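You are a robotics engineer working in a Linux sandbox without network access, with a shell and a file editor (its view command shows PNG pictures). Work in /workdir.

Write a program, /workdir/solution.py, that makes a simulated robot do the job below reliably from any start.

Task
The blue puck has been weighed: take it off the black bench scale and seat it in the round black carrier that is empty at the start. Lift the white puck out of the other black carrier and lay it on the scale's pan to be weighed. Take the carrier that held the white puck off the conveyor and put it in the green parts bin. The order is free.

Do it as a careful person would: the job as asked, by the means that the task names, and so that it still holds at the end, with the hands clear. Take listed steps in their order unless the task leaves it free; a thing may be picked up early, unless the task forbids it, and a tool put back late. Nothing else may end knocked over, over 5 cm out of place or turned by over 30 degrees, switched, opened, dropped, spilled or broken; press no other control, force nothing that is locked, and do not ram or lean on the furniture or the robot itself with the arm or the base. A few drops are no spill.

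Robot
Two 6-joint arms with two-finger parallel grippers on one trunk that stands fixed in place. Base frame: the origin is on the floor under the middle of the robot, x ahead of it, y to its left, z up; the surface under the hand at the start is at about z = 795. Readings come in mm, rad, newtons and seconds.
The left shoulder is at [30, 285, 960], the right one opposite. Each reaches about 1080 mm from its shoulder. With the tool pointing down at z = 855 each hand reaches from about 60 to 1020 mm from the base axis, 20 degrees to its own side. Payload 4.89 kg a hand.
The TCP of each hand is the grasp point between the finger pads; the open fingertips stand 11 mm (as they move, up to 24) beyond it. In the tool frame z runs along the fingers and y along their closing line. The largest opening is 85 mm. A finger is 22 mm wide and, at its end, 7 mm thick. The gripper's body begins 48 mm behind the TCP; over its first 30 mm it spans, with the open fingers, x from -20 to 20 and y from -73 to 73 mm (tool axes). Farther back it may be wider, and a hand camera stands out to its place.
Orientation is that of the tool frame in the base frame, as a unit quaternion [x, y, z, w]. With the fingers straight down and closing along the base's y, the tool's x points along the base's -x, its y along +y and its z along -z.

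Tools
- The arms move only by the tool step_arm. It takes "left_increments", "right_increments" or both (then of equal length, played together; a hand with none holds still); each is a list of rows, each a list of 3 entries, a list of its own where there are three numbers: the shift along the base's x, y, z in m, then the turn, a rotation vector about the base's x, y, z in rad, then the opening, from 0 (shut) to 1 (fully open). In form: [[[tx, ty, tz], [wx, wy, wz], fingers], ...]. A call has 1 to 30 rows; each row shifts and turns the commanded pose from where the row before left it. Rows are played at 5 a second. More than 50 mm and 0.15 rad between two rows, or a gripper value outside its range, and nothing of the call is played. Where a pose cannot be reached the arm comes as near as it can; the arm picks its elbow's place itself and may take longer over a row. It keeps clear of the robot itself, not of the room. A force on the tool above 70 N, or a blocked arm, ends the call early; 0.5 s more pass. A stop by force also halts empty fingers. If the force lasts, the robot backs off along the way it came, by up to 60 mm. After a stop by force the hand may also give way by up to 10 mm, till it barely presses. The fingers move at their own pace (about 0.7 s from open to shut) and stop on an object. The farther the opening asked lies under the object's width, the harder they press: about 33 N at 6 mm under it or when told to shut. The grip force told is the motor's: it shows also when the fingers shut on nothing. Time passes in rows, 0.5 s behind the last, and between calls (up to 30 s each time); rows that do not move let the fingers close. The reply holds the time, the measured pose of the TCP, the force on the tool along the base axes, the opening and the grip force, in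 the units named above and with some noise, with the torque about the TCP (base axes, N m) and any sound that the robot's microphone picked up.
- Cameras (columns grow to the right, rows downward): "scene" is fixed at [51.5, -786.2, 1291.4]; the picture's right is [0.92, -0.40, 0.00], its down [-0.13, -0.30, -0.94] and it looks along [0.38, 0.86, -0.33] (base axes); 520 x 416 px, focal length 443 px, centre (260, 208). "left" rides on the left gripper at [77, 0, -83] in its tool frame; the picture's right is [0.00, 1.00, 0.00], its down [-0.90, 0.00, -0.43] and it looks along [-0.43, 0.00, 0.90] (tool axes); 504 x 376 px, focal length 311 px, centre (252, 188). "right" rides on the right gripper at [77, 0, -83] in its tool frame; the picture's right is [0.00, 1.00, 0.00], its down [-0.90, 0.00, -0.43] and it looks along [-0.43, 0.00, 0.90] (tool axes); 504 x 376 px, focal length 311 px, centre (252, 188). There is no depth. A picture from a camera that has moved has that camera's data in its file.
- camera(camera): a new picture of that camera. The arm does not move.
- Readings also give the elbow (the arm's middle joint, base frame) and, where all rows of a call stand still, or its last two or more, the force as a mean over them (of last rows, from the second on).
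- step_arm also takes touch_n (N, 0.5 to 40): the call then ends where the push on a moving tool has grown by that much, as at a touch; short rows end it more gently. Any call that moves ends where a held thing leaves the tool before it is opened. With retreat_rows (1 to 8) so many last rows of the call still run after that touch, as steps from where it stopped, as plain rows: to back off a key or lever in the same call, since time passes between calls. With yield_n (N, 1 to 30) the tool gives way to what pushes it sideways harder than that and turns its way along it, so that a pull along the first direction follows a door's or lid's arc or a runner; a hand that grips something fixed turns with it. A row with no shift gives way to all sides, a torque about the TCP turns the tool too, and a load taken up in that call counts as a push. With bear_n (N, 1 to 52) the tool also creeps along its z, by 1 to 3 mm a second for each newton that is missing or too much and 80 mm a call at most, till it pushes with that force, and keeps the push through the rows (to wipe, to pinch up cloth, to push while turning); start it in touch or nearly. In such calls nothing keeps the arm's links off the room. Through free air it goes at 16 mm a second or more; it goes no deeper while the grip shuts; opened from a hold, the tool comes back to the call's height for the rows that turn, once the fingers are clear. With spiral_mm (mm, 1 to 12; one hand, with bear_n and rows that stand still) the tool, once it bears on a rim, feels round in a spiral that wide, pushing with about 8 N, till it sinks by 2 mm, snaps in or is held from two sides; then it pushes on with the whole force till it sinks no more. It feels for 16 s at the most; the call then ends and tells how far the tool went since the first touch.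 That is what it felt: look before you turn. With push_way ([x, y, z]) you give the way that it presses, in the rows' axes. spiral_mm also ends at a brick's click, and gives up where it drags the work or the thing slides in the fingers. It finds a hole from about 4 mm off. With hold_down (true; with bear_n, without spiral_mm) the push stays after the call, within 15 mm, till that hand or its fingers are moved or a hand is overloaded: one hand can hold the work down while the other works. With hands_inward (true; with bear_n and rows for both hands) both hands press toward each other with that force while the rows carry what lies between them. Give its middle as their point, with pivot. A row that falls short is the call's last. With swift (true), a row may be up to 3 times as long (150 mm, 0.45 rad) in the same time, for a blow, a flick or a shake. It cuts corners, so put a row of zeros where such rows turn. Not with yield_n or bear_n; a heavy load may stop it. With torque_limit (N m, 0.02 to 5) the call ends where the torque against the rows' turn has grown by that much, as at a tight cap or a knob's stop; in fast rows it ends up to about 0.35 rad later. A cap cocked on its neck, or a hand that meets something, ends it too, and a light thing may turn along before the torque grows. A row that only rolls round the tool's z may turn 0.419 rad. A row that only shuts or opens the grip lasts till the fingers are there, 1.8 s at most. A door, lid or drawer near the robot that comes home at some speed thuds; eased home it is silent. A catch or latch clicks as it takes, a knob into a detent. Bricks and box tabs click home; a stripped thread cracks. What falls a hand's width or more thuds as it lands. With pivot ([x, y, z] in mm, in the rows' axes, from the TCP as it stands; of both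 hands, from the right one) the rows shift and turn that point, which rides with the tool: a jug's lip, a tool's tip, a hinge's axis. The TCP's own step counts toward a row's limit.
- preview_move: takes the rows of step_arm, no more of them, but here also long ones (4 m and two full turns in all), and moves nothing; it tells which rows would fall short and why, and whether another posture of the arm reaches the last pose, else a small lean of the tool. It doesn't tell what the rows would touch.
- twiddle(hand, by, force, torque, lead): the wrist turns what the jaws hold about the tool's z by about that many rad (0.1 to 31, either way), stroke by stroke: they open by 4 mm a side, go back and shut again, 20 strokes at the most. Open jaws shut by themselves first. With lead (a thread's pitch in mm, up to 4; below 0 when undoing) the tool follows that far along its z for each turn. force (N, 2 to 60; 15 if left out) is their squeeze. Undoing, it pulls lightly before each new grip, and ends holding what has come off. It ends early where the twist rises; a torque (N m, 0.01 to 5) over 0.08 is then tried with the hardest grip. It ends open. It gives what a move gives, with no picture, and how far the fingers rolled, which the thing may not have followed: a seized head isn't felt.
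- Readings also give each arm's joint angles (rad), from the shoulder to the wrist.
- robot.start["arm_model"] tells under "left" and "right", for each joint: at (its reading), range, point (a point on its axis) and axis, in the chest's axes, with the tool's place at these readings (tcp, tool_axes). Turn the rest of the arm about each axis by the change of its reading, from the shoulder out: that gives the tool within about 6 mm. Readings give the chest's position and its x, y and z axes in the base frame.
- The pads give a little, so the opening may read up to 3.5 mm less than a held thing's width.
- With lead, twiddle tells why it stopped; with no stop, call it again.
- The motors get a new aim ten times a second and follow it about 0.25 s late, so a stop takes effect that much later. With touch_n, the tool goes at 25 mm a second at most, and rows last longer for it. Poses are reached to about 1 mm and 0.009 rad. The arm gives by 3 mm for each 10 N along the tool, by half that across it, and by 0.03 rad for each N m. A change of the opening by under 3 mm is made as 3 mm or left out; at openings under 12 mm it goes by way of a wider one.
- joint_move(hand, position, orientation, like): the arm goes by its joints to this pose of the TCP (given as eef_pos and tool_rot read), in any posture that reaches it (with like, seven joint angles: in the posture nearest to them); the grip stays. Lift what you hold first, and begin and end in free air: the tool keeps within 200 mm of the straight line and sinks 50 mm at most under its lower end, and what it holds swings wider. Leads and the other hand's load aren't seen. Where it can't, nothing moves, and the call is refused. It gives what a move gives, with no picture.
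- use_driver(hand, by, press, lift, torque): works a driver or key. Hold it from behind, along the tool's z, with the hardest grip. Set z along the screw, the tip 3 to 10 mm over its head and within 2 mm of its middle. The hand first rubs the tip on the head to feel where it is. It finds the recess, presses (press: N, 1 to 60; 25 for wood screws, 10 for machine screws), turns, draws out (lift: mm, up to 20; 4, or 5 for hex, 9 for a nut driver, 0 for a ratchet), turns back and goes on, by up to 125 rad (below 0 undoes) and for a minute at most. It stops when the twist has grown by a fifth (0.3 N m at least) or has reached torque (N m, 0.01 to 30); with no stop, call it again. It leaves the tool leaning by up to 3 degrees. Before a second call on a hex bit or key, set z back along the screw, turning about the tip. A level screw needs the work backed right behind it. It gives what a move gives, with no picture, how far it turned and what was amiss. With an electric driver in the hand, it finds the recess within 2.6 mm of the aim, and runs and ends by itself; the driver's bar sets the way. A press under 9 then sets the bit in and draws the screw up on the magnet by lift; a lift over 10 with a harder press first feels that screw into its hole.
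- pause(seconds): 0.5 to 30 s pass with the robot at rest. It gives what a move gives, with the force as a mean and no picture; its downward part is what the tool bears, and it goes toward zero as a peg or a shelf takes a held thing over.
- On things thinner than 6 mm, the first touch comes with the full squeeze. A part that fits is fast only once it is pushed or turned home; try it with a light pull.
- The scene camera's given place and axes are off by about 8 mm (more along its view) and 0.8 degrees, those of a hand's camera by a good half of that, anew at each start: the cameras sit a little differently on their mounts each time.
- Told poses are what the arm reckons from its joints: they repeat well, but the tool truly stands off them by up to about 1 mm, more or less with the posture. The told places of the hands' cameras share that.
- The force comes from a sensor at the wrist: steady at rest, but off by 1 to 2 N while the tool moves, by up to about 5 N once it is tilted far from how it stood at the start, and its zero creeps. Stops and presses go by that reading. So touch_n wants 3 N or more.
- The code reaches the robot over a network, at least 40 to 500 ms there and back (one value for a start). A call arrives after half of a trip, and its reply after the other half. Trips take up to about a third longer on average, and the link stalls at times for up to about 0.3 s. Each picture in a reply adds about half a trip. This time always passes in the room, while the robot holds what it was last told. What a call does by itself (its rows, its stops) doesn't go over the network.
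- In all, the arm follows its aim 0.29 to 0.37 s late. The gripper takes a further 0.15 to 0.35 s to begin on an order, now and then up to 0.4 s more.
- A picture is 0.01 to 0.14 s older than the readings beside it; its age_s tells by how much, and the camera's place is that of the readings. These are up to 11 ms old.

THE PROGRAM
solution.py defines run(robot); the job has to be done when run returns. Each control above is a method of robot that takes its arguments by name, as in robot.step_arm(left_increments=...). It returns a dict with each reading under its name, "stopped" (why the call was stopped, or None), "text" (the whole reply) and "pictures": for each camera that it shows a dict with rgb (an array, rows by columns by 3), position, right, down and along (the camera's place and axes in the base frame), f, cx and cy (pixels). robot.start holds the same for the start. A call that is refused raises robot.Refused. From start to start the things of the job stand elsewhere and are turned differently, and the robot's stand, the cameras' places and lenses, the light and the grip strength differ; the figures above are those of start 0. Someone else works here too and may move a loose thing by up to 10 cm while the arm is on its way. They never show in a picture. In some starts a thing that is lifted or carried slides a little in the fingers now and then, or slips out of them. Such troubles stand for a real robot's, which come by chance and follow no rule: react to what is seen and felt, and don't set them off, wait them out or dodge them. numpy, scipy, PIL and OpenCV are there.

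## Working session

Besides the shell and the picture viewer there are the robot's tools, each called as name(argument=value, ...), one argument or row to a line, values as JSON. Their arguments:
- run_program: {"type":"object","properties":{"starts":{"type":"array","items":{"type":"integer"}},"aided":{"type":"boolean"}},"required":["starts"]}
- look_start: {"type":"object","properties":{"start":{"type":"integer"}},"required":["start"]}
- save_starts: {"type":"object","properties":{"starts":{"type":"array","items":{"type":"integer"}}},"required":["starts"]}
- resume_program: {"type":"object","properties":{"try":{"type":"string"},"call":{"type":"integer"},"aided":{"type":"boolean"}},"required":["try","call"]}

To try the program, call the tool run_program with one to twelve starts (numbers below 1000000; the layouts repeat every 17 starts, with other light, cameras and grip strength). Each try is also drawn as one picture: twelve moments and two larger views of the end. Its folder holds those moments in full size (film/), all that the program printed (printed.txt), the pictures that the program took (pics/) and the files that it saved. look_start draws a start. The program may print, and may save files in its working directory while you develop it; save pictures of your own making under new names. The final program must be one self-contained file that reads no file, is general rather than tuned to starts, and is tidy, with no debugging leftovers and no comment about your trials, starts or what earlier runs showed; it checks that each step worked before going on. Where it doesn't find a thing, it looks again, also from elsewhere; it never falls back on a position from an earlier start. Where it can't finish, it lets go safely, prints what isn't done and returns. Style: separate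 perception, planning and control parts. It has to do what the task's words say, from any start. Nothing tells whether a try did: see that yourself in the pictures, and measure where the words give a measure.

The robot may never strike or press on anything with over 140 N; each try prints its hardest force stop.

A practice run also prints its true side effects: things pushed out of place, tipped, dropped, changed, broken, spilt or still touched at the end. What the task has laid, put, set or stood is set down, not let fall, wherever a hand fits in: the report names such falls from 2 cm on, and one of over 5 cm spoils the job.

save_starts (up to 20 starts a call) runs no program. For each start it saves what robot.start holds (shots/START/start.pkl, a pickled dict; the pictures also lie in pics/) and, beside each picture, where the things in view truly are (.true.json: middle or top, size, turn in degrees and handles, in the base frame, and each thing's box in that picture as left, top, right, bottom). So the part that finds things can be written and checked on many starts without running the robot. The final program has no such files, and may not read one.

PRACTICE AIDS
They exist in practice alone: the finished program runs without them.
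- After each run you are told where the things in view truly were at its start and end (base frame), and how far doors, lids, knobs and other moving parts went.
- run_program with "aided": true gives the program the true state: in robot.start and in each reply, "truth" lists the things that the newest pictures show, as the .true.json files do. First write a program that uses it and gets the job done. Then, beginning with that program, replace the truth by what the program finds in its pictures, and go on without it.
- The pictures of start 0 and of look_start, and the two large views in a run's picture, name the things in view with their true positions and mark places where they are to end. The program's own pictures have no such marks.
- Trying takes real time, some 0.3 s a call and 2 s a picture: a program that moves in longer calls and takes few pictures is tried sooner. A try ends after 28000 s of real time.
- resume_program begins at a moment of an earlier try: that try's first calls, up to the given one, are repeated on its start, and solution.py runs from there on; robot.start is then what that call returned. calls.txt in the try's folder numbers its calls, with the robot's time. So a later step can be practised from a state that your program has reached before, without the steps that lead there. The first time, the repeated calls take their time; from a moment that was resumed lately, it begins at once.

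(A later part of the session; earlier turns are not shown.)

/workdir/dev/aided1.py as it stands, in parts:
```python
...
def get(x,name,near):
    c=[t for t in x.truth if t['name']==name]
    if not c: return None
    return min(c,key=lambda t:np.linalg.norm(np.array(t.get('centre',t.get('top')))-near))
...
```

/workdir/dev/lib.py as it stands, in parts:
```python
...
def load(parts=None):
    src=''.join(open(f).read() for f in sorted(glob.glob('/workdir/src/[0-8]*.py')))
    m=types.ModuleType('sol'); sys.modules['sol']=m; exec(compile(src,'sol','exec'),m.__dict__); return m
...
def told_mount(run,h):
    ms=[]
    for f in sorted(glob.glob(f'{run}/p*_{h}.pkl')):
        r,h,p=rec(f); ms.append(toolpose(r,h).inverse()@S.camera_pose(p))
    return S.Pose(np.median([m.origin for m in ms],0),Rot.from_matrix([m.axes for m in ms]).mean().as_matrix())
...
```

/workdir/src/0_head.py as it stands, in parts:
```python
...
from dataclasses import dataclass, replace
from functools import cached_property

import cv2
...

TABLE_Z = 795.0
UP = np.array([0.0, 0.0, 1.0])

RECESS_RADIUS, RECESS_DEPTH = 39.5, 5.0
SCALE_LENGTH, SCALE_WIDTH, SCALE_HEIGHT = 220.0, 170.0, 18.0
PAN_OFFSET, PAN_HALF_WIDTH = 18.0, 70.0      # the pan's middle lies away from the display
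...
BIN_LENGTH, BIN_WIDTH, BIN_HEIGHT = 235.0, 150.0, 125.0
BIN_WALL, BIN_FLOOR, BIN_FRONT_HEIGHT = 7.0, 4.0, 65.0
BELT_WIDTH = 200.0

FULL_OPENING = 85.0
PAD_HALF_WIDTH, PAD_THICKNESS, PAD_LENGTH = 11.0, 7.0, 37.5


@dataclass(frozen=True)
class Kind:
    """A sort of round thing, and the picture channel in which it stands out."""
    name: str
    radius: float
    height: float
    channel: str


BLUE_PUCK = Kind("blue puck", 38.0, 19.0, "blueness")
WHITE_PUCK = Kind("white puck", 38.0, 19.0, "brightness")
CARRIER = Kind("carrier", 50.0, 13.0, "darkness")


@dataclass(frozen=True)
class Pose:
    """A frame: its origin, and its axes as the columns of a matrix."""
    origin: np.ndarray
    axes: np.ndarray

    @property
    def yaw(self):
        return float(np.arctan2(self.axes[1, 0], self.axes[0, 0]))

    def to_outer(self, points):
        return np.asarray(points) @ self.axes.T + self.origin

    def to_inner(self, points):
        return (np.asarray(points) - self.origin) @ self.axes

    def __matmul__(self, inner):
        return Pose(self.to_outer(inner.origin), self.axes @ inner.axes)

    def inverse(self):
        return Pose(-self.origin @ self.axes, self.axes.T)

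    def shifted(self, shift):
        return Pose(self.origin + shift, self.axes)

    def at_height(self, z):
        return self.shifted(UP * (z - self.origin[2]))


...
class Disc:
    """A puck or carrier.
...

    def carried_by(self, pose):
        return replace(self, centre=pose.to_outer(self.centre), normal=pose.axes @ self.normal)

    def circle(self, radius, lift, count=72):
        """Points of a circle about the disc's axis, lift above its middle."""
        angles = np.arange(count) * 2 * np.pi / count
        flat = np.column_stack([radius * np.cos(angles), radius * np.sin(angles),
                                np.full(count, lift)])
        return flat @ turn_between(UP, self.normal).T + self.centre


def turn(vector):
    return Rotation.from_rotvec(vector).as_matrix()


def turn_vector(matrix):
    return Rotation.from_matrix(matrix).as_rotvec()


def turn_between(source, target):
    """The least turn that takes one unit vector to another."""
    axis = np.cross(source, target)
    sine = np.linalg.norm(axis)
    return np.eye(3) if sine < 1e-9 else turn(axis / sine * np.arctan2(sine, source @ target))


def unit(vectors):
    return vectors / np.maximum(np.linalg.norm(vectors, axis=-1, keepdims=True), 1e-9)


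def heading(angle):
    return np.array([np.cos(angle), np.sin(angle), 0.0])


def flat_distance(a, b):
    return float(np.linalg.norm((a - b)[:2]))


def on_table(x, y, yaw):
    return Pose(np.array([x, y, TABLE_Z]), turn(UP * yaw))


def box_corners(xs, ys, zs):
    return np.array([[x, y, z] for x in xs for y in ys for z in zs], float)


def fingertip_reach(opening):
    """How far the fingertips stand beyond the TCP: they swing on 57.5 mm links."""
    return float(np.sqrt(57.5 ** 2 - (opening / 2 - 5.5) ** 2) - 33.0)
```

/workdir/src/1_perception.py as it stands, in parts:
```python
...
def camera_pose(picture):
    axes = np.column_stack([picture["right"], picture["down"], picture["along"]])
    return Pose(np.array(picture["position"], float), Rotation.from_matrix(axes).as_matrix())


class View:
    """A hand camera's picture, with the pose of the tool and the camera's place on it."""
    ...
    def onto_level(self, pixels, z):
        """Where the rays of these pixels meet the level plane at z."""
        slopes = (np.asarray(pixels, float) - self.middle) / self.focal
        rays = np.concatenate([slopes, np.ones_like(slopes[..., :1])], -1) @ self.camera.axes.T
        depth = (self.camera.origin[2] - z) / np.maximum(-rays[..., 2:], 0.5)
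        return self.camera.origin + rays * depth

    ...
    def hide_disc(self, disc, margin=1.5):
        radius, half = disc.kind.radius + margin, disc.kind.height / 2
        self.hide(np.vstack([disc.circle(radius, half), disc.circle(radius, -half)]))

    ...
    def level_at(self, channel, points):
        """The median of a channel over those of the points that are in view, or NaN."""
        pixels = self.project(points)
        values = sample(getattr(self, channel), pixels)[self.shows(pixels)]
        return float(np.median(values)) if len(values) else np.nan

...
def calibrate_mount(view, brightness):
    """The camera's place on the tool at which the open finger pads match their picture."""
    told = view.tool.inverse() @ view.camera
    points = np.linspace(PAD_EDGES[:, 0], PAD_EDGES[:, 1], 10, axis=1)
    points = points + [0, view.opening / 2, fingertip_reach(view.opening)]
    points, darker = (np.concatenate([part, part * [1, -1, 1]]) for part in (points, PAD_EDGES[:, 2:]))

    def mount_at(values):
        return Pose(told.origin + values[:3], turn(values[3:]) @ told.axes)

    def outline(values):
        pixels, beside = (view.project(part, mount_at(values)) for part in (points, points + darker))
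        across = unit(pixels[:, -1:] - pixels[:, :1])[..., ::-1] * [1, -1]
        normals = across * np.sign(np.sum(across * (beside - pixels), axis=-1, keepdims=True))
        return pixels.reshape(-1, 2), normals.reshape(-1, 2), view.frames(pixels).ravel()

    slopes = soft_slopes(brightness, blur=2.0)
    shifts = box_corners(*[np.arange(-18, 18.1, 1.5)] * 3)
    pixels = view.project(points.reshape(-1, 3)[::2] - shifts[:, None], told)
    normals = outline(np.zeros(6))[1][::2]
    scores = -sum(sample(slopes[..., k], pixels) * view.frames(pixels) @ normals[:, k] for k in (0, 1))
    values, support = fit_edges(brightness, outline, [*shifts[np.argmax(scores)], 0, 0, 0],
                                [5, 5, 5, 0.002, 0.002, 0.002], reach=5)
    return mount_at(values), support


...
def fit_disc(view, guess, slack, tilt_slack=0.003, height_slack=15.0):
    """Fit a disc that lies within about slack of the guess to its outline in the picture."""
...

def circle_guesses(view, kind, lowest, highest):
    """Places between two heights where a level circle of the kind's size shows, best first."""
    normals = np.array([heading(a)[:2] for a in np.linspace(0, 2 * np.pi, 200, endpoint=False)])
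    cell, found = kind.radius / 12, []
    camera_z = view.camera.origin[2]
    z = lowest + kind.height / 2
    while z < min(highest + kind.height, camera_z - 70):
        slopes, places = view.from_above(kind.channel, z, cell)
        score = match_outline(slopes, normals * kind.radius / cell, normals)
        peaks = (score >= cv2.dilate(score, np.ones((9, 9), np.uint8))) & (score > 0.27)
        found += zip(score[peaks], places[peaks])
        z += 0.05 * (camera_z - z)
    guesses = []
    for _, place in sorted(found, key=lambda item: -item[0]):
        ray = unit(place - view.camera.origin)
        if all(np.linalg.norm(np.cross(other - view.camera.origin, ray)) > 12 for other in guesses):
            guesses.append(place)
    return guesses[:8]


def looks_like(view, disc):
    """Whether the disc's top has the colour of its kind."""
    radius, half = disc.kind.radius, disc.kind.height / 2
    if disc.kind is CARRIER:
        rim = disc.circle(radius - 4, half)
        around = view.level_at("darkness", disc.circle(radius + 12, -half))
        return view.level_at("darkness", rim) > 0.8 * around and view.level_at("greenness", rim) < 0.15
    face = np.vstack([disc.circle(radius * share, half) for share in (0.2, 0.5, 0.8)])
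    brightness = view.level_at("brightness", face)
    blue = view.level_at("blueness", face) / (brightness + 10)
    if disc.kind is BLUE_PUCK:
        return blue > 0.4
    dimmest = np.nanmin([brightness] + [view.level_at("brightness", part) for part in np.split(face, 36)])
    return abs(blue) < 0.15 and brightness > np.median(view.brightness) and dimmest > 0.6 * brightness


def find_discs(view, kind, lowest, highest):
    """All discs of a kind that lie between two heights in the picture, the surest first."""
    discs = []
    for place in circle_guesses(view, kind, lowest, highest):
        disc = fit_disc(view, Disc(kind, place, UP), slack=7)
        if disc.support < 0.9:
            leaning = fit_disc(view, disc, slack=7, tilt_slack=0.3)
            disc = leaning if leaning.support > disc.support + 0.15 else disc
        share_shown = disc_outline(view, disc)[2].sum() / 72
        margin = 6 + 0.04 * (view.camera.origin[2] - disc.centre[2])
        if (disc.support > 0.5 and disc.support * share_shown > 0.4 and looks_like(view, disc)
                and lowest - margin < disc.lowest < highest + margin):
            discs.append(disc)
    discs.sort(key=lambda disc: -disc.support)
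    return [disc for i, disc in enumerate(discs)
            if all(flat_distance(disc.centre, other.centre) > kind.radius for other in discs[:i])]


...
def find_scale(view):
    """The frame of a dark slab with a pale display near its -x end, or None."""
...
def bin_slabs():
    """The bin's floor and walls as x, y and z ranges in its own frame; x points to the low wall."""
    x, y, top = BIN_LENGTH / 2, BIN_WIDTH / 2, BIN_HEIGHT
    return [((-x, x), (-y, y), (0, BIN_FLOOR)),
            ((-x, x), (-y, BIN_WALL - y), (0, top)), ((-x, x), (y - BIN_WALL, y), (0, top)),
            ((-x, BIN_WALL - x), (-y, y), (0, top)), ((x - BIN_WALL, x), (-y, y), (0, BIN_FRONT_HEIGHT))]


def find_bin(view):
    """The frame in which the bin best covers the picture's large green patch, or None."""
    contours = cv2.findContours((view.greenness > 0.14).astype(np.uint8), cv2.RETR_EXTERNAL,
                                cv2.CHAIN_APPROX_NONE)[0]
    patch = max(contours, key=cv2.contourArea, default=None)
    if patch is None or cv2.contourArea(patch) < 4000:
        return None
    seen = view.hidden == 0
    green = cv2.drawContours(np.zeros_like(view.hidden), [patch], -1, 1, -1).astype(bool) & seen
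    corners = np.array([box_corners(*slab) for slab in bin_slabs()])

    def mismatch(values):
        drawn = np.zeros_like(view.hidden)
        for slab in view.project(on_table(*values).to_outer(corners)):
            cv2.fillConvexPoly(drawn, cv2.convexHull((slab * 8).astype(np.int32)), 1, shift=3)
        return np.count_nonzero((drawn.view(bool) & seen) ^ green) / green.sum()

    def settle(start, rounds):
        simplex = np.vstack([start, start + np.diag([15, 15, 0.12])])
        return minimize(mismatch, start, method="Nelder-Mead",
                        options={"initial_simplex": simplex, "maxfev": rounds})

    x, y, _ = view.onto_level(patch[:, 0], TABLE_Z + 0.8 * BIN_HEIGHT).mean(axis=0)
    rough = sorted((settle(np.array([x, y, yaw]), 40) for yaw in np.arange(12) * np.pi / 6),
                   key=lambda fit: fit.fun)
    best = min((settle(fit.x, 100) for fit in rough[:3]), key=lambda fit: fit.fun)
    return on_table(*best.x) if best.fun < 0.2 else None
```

View /workdir/dev/z.png

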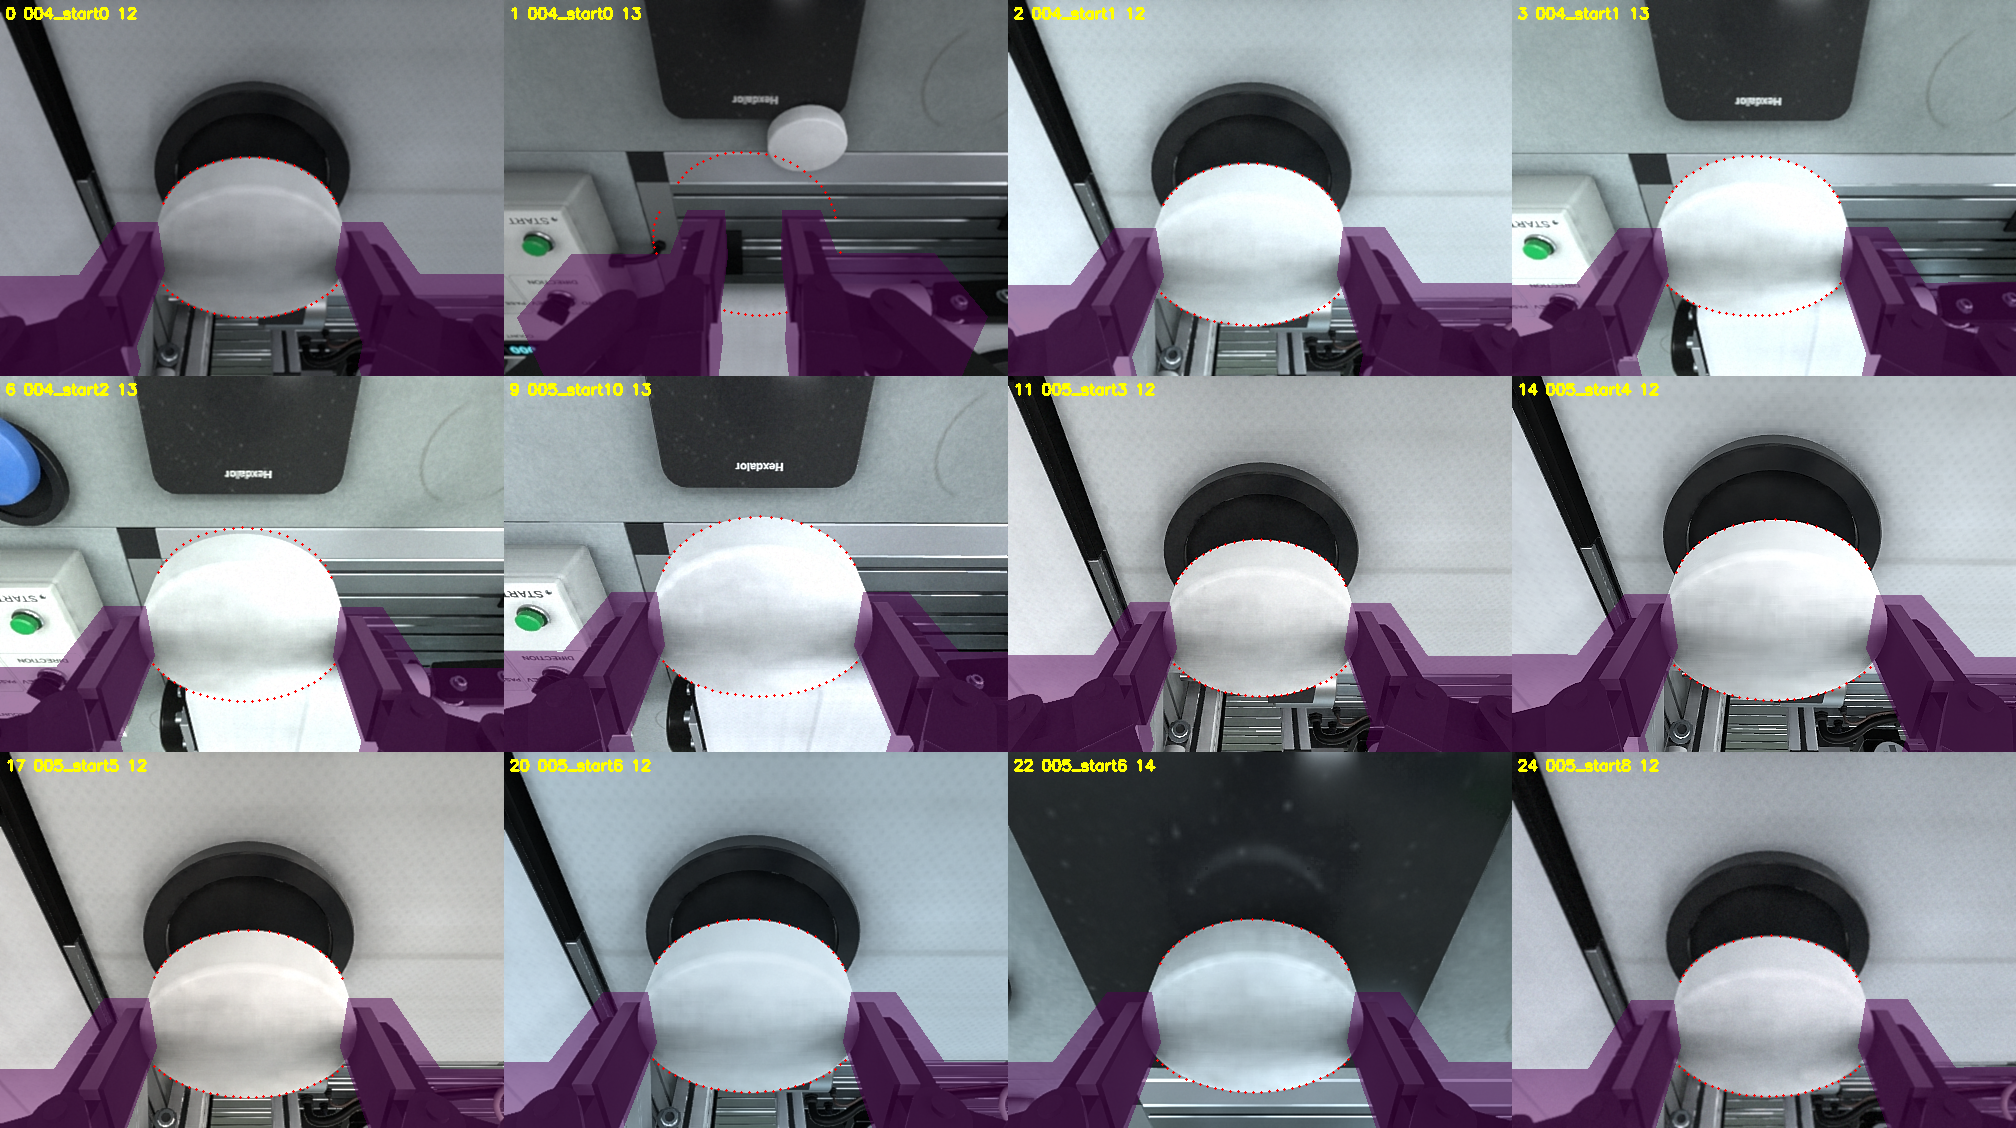

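```bash
cd /workdir && python3 - <<'EOF'
p='src/1_perception.py'
s=open(p).read()
s=s.replace('''def circle_guesses(view''','''def fit_held(view, expected):
    """The disc between the fingers, which may have slid from where it is expected; or None."""
    best = fit_disc(view, expected, slack=4, tilt_slack=0.03)
    for sink, sideways in product((5, 10, 0, 15), (0, -6, 6)):
        if best.support > 0.8:
            break
        guess = replace(expected, centre=expected.centre - sink * UP + sideways * view.tool.axes[:, 0])
        best = max(best, fit_disc(view, guess, slack=5, tilt_slack=0.15), key=lambda disc: disc.support)
    return best if best.support > 0.6 else None


def circle_guesses(view''')
s=s.replace('''        if (disc.support > 0.5 and disc.support * share_shown > 0.4 and looks_like(view, disc)''','''        if (disc.support > 0.72 and disc.support * share_shown > 0.45 and looks_like(view, disc)''')
s=s.replace('''    dimmest = np.nanmin([brightness] + [view.level_at("brightness", part) for part in np.split(face, 36)])
    return abs(blue) < 0.15 and brightness > np.median(view.brightness) and dimmest > 0.6 * brightness
''','''    patchy = any(view.level_at("brightness", part) < 0.6 * brightness for part in np.split(face, 36))
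    return abs(blue) < 0.15 and brightness > np.median(view.brightness) and not patchy
''')
s=s.replace('''def find_bin(view):
    """The frame in which the bin best covers the picture's large green patch, or None."""''','''def find_bin(view, expected=None):
    """The frame in which the bin best covers the picture's large green patch, or None."""''')
s=s.replace('''    x, y, _ = view.onto_level(patch''','''    if expected is not None and mismatch([*expected.origin[:2], expected.yaw]) < 0.03:
        return expected
    x, y, _ = view.onto_level(patch''')
open(p,'w').write(s)
p='src/0_head.py'
s=open(p).read()
s=s.replace('from functools import cached_property\n','from functools import cached_property, lru_cache\nfrom itertools import islice, product\n')
s=s.replace('TABLE_Z = 795.0\n','TABLE_Z, BELT_Z = 795.0, 945.0\n')
s=s.replace('BELT_WIDTH = 200.0\n','''
# The conveyor's parts, as x and y ranges from the carrier's stopping place, and their tops.
CONVEYOR_PARTS = [((-112, 500), (-900, 900), BELT_Z),            # belts and frame
                  ((-120, 500), (-320, -90), BELT_Z),            # the cross belt's end
                  ((-152, 0), (175, 450), BELT_Z - 20),          # motor cover
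                  ((-142, 200), (-900, -415), BELT_Z - 45),      # control panel
                  ((50, 500), (-115, -62), BELT_Z + 48),         # guide rail
                  ((115, 500), (-115, 900), BELT_Z + 80)]        # fittings behind the belt
''')
s=s.replace('PAD_HALF_WIDTH, PAD_THICKNESS, PAD_LENGTH = 11.0, 7.0, 37.5\n','PAD_HALF_WIDTH, PAD_THICKNESS = 11.0, 7.0\n')
s=s.replace('''    def carried_by(self, pose):''','''    @property
    def top(self):
        return self.centre + self.normal * self.kind.height / 2

    def distance(self, points):
        axial = (points - self.centre) @ self.normal
        radial = np.linalg.norm(points - self.centre - axial[..., None] * self.normal, axis=-1)
        return outside(np.stack([radial - self.kind.radius, abs(axial) - self.kind.height / 2], -1))

    def carried_by(self, pose):''')
s=s.replace('''def turn(vector):''','''@dataclass(frozen=True)
class Block:
    """A box, given by its x, y and z ranges in a frame."""
    frame: Pose
    ranges: tuple

    def distance(self, points):
        low, high = np.transpose(self.ranges)
        inner = self.frame.to_inner(points)
        return outside(np.maximum(low - inner, inner - high))


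def outside(gaps):
    """The distance to a body from the gaps along its axes; below zero inside it."""
    return np.linalg.norm(np.maximum(gaps, 0), axis=-1) + np.minimum(gaps.max(axis=-1), 0)


def turn(vector):''')
open(p,'w').write(s)
EOF
cat > src/2_room.py <<'EOF'

# ---- What is known of the room --------------------------------------------------------

BLUE, WHITE, SEAT, SPARE = "blue puck", "white puck", "carrier on the table", "conveyor's carrier"
SCALE, BIN = "scale", "bin"
KINDS = {BLUE: BLUE_PUCK, WHITE: WHITE_PUCK, SEAT: CARRIER, SPARE: CARRIER}


class Room:
    """Where each thing was last seen: a Disc for pucks and carriers, a frame for scale and bin."""

    def __init__(self):
        self.things = {}
        self.conveyor = None

    def place_of(self, name):
        thing = self.things[name]
        return thing.top if name in KINDS else thing.origin + UP * (60 if name == BIN else SCALE_HEIGHT)

    def spot(self, view, name):
        """Look for a thing in a picture and note it; returns whether it was found."""
        if name == SCALE:
            found = find_scale(view)
        elif name == BIN:
            found = find_bin(view, self.things.get(BIN))
        else:
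            found = self.spot_disc(view, name)
        if found is not None:
            self.things[name] = found
        return found is not None

    def spot_disc(self, view, name):
        on_bench, on_belt = (TABLE_Z, TABLE_Z + 25), (BELT_Z, BELT_Z + 12)
        levels = [on_bench, on_belt] if name in (WHITE, SPARE) else [on_bench]
        discs = [disc for level in levels for disc in find_discs(view, KINDS[name], *level)
                 if self.may_be(name, disc)]
        return max(discs, key=lambda disc: disc.support, default=None)

    def may_be(self, name, disc):
        if name == SPARE and SEAT in self.things:
            if flat_distance(disc.centre, self.things[SEAT].centre) < CARRIER.radius:
                return False
        if self.conveyor is None:
            return name != WHITE or disc.lowest > BELT_Z - 30
        depth = self.conveyor.to_inner(disc.centre)[0]
        return depth < -40 if disc.lowest < BELT_Z - 60 else depth > -140

    def note_conveyor(self):
        """The white puck starts at the conveyor's stopping place, in its carrier."""
        x, y, _ = self.things[WHITE].centre
        self.conveyor = on_table(x, y, 0.0)
        self.things[SPARE] = Disc(CARRIER, np.array([x, y, BELT_Z + CARRIER.height / 2]), UP)

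    def obstacles(self, without=()):
        blocks = [Block(on_table(0, 0, 0), ((-2000, 2000), (-2000, 2000), (-100, 0)))]
        if self.conveyor is not None:
            blocks += [Block(self.conveyor, (xs, ys, (0, top - TABLE_Z))) for xs, ys, top in CONVEYOR_PARTS]
        if SCALE in self.things:
            x, y = SCALE_LENGTH / 2, SCALE_WIDTH / 2
            blocks.append(Block(self.things[SCALE], ((-x, x), (-y, y), (0, SCALE_HEIGHT))))
        if BIN in self.things:
            blocks += [Block(self.things[BIN], slab) for slab in bin_slabs()]
        return blocks + [self.things[name] for name in KINDS if name in self.things and name not in without]

    def pan_middle(self):
        return self.things[SCALE].to_outer([PAN_OFFSET, 0, SCALE_HEIGHT])

    def lies_on_pan(self, puck):
        offset = (puck.centre - self.pan_middle()) @ self.things[SCALE].axes
        return (abs(offset[:2]).max() < PAN_HALF_WIDTH - puck.kind.radius - 8 and puck.tilt < 0.08
                and abs(offset[2] - puck.kind.height / 2) < 6)

    def lies_in_bin(self, disc):
        inner = self.things[BIN].to_inner(disc.centre)
        return bool(np.all(abs(inner[:2]) < [BIN_LENGTH / 2, BIN_WIDTH / 2]) and inner[2] < BIN_FRONT_HEIGHT)


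def is_seated(view, puck, carrier):
    """Whether the puck lies level on the floor of the carrier's recess."""
    puck = fit_disc(view, replace(puck, sunk=RECESS_DEPTH), slack=3, tilt_slack=0.05)
    view.hide_disc(puck)
    carrier = fit_disc(view, carrier, slack=4, height_slack=0.1)
    rise = puck.top[2] - puck.kind.height - (carrier.top[2] - RECESS_DEPTH)
    return carrier.support > 0.6 and flat_distance(puck.centre, carrier.centre) < 2.5 and rise < 2.0

EOF
cat > src/3_planning.py <<'EOF'

# ======================================================================================
# Planning
# ======================================================================================

HOVER = 36.0             # height over a grasp or a setting place from which the last look is taken
ROUTE_CLEARANCE = 22.0
FINGERTIP_RISE = 6.5     # fingertips end this far above a puck's foot, clear of a carrier's rim
PINCH_OPENING, PINCH_RADIUS, RIM_WIDTH = 25.0, 44.0, 12.0
YAWS = np.radians(np.arange(-135, 136, 15))
LEANS = np.radians([0, 12, 20, 30, -15, -30])


def tool_axes(yaw, lean=0.0):
    """Fingers down and closing level; they lean toward the heading yaw, the camera is behind."""
    return turn(UP * yaw) @ turn([0, -lean, 0]) @ np.diag([-1.0, 1.0, -1.0])


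def tool_yaw(pose):
    return float(np.arctan2(-pose.axes[0, 1], pose.axes[1, 1]))


def sweep(start, goal, step, turn_step):
    """Poses along the straight way to the goal; the wrist does not turn through its far side."""
    yaws = tool_yaw(start), tool_yaw(goal)
    first, last = (turn(-UP * yaw) @ pose.axes for yaw, pose in zip(yaws, (start, goal)))
    tipping, shift = turn_vector(last @ first.T), goal.origin - start.origin
    angle = np.hypot(yaws[1] - yaws[0], np.linalg.norm(tipping))
    count = int(np.ceil(max(np.linalg.norm(shift) / step, angle / turn_step, 1e-3)))
    return [Pose(start.origin + share * shift,
                 turn(UP * np.interp(share, (0, 1), yaws)) @ turn(share * tipping) @ first)
            for share in np.arange(1, count + 1) / count]


@lru_cache(maxsize=None)
def hand_points(opening):
    """Points that fill the hand, in the tool frame; all but the pads are made a little larger."""
    half, tip = opening / 2, fingertip_reach(opening)
    knuckle = max(66, half + 35)
    boxes = [((-22, 22), (-knuckle, knuckle), (-85, -45)),       # knuckles
             ((-40, 40), (-40, 40), (-142, -78)),                # body
             ((-50, 50), (-50, 50), (-200, -138)),               # wrist
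             ((40, 97), (-17, 17), (-116, -78)),                 # camera
             ((-59, -35), (-24, 24), (-122, -79))]               # connector
    for side in (-1, 1):
        boxes += [((-PAD_HALF_WIDTH, PAD_HALF_WIDTH), side * np.array([half, half + PAD_THICKNESS]), (tip - 15, tip)),
                  ((-12, 12), side * np.array([half, half + 15]), (tip - 35, tip - 13)),
                  ((-18, 18), side * np.array([half, half + 32]), (-45, tip - 37))]
    return np.vstack([box_corners(*(np.linspace(a, b, int(abs(b - a) // 18) + 2) for a, b in box))
                      for box in boxes])


def body_points(opening, load=None):
    """The hand's points together with those of the disc that it holds."""
    points = [hand_points(round(opening))]
    if load is not None:
        points += [load.circle(load.kind.radius * share, side * load.kind.height / 2, 24)
                   for share in (1, 0.5) for side in (-1, 1)]
    return np.vstack(points)


def clearances(poses, body, obstacles):
    """For each pose and obstacle, the least distance between the body and the obstacle."""
    points = np.array([pose.to_outer(body) for pose in poses])
    return np.column_stack([obstacle.distance(points).min(axis=1) for obstacle in obstacles])


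def rank_poses(options, body, obstacles):
    """Of (pose, cost) options, the poses that touch nothing; cheap and roomy ones first."""
    poses, costs = zip(*options)
    gaps = clearances(poses, body, obstacles)
    costs = np.array(costs) + np.sum(np.clip(1 - gaps / 12, 0, None) ** 2, axis=1) * 4
    return [poses[i] for i in np.argsort(costs, kind="stable") if gaps[i].min() > -1.0]


def plan_route(start, goal, body, obstacles):
    """Waypoints to the goal: straight if that is clear, else up, across and down."""
    needed = min(ROUTE_CLEARANCE, clearances([start, goal], body, obstacles).min() - 1)
    if clearances(sweep(start, goal, 15, 0.15), body, obstacles).min() > max(needed, 5):
        return [goal]
    for z in np.arange(max(start.origin[2], goal.origin[2]), BELT_Z + 400, 12):
        across = start.at_height(z), goal.at_height(z)
        if clearances([across[0], *sweep(*across, 15, 0.15)], body, obstacles).min() > ROUTE_CLEARANCE:
            break
    return [start.at_height(z), goal.at_height(z), goal]


def look_pose(target, distance, mount, axes, slope=-0.19):
    """The tool pose that shows the target in the upper part of the picture, clear of the fingers."""
    return Pose(target - axes @ mount.to_outer(distance * unit(np.array([0, slope, 1]))), axes)


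def look_poses(target, distance, mount, slope):
    turns = product(np.radians([0, 45, -45, 90, -90]), np.radians([0, 12, 25, -15]))
    return [look_pose(target, distance, mount, tool_axes(yaw, lean), slope) for yaw, lean in turns]


def puck_grasps(puck):
    """(pose, cost) options for taking a puck across its diameter."""
    frame = Pose(puck.top - puck.normal * puck.kind.height, turn_between(UP, puck.normal))
    options = []
    for yaw, lean in product(YAWS, LEANS):
        axes = tool_axes(yaw, lean)
        tip = heading(yaw) * 5 * np.tan(lean) + UP * (FINGERTIP_RISE + 10 * abs(np.sin(lean)))
        tcp = tip - axes[:, 2] * fingertip_reach(2 * puck.kind.radius)
        options.append((frame @ Pose(tcp, axes), abs(yaw) + 0.8 * abs(lean)))
    return options


def rim_pinches(carrier):
    """(pose, cost) options for taking a carrier by its rim, one fingertip on the recess floor."""
    frame = Pose(carrier.top - carrier.normal * RECESS_DEPTH, turn_between(UP, carrier.normal))
    options = []
    for yaw, lean, side in product(YAWS, LEANS, (1, -1)):
        axes = tool_axes(yaw, lean)
        tip = side * PINCH_RADIUS * axes[:, 1] + (UP * 9 - heading(yaw) * 9 * np.sign(lean)) * abs(np.sin(lean))
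        tcp = tip - axes[:, 2] * fingertip_reach(PINCH_OPENING)
        options.append((frame @ Pose(tcp, axes), 0.2 * abs(yaw) + 0.5 * side * axes[0, 1] + 5 * abs(lean)))
    return options


def setting_pose(load, foot, yaw, tipping=(0.0, 0.0)):
    """The tool pose at which the held disc rests over foot, level but for the tipping."""
    axes = turn(UP * yaw) @ turn([*tipping, 0]) @ turn_between(tool_axes(0) @ load.normal, UP) @ tool_axes(0)
    held = load.carried_by(Pose(np.zeros(3), axes))
    return Pose(foot - [held.centre[0], held.centre[1], held.lowest], axes)


def level_settings(load, foot, present_yaw):
    """(pose, cost) options for setting the held disc down level."""
    return [(setting_pose(load, foot, yaw), abs(yaw - present_yaw) + 0.5 * abs(yaw))
            for yaw in (present_yaw, *YAWS)]


def bin_settings(load, bin_frame, present_yaw):
    """(pose, cost) options in the bin; tipping the carrier lifts the camera over the wall."""
    yaws = (bin_frame.yaw + np.arange(4) * np.pi / 2 + np.pi) % (2 * np.pi) - np.pi
    far_edge_down = -np.sign(load.centre[1])
    options = []
    for yaw, along, pitch, roll in product(yaws[abs(yaws) < YAWS[-1] + 0.1], (-30, -15, 0, 15, 30),
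                                           np.radians([0, 5, 9, 13]), np.radians([0, 4, 8])):
        pose = setting_pose(load, bin_frame.to_outer([along, 0, BIN_FLOOR]), yaw, (far_edge_down * pitch, roll))
        options.append((pose, 0.1 * abs(yaw - present_yaw) + 0.1 * abs(yaw) + 3 * pitch + 4 * roll))
    return options


def table_settings(load, present, obstacles):
    """(pose, cost) options for putting the held disc aside on the table, between known things."""
    feet = box_corners(np.arange(340, 640, 40), np.arange(-360, 360, 40), [TABLE_Z])
    room = np.min([obstacle.distance(feet + UP * 10) for obstacle in obstacles[1:]], axis=0)
    return [(setting_pose(load, foot, 0.0), flat_distance(foot, present.origin) / 100)
            for foot in feet[room > min(load.kind.radius + 25, room.max() - 1)]]

EOF
cat > src/4_control.py <<'EOF'

# ======================================================================================
# Control
# ======================================================================================

FREE_STEP, CARRY_STEP, FEEL_STEP = 45.0, 25.0, 3.0      # mm a row
TOUCH_FORCE = 4.0


class Setback(Exception):
    """Something did not go as planned; the step may be tried again."""


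class Slipped(Setback):
    """The held thing has left the fingers."""


class Arm:
    """One arm, with its gripper and camera. load is the held disc, in the tool frame."""

    def __init__(self, robot, name):
        self.robot, self.name = robot, name
        self.side = 1 if name == "left" else -1
        self.load, self.load_name, self.load_width = None, None, 0.0
        self.opening_asked = FULL_OPENING
        self.take_readings(robot.start)
        picture = robot.start["pictures"][name]
        self.mount = self.told_mount = self.pose.inverse() @ camera_pose(picture)
        self.calibration_views = [View(picture, self.pose, self.told_mount, self.opening)]

    def take_readings(self, reply):
        self.pose = Pose(np.array(reply[f"{self.name}_eef_pos"], float),
                         Rotation.from_quat(reply[f"{self.name}_tool_rot"]).as_matrix())
        self.opening = float(reply[f"{self.name}_opening"])

    def body(self):
        return body_points(self.opening, self.load)

    def rows(self, waypoints, step, turn_step):
        poses = [self.pose]
        for waypoint in waypoints:
            poses += sweep(poses[-1], waypoint, step, turn_step)
        return [[((b.origin - a.origin) / 1000).tolist(), turn_vector(b.axes @ a.axes.T).tolist(),
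                 self.opening_asked / FULL_OPENING] for a, b in zip(poses, poses[1:])]

    def reaches(self, waypoints):
        try:
            reply = self.robot.preview_move(**{f"{self.name}_increments": self.rows(waypoints, 150, 0.6)})
        except self.robot.Refused:
            return False
        return "every row is in reach" in reply["text"]

    def play(self, rows, **options):
        """Play rows and return why they were stopped, if they were."""
        for first in range(0, len(rows), 30):
            reply = self.robot.step_arm(**{f"{self.name}_increments": rows[first:first + 30]}, **options)
            self.take_readings(reply)
            stopped = reply["stopped"] or ""
            if self.load is not None and ("left the tool" in stopped or self.opening < self.load_width - 5):
                raise Slipped(f"the {self.load_name} slipped out of the fingers")
            if stopped:
                break
        return stopped

    def move(self, *waypoints, step=None):
        step = step or (FREE_STEP if self.load is None else CARRY_STEP)
        stopped = self.play(self.rows(waypoints, step, 0.12))
        if stopped or np.linalg.norm(self.pose.origin - waypoints[-1].origin) > 15:
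            raise Setback(f"the {self.name} hand did not arrive: {stopped or 'out of reach'}")

    def feel(self, goal, step=FEEL_STEP):
        """Move slowly toward the goal until something is touched; returns whether it was."""
        return bool(self.play(self.rows([goal], step, 0.05), touch_n=TOUCH_FORCE))

    def set_opening(self, opening):
        self.opening_asked = opening
        self.play(self.rows([self.pose], FREE_STEP, 0.12))

    def grip(self, name, disc, width):
        """Shut the fingers on a disc and check that they hold something of its width."""
        self.set_opening(0.0)
        if abs(self.opening - width) > 4.5:
            raise Setback(f"the fingers missed the {name}")
        self.load, self.load_name, self.load_width = disc.carried_by(self.pose.inverse()), name, self.opening

    def let_go(self, opening):
        """Open the fingers; returns the disc that they held, in the base frame."""
        disc, self.load = self.load.carried_by(self.pose), None
        self.set_opening(opening)
        return disc

    def look(self):
        """A new view. The first ones also calibrate the camera; a held disc is measured anew."""
        picture = self.robot.camera(camera=self.name)["pictures"][self.name]
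        self.pose = camera_pose(picture) @ self.told_mount.inverse()
        if len(self.calibration_views) < 3 and self.opening > FULL_OPENING - 1:
            views = self.calibration_views
            views.append(View(picture, self.pose, self.told_mount, self.opening))
            self.mount = calibrate_mount(views[-1], np.mean([view.brightness for view in views], axis=0))
        view = View(picture, self.pose, self.mount, self.opening)
        if self.load is not None:
            held = fit_held(view, self.load.carried_by(self.pose))
            if held is not None:
                self.load = held.carried_by(self.pose.inverse())
            view.hide_disc(self.load.carried_by(self.pose))
        return view

EOF
sed -i 's/    values, support = fit_edges(brightness, outline/    values, _ = fit_edges(brightness, outline/; s/^                                \[5, 5, 5, 0.002/                          [5, 5, 5, 0.002/; s/    return mount_at(values), support/    return mount_at(values)/' src/1_perception.py
grep -h -A3 "preview" runs/00[236]*/printed.txt runs/00[236]*/log.txt 2>/dev/null | head -20 | cut -c1-400
```

```text
(no output)
```

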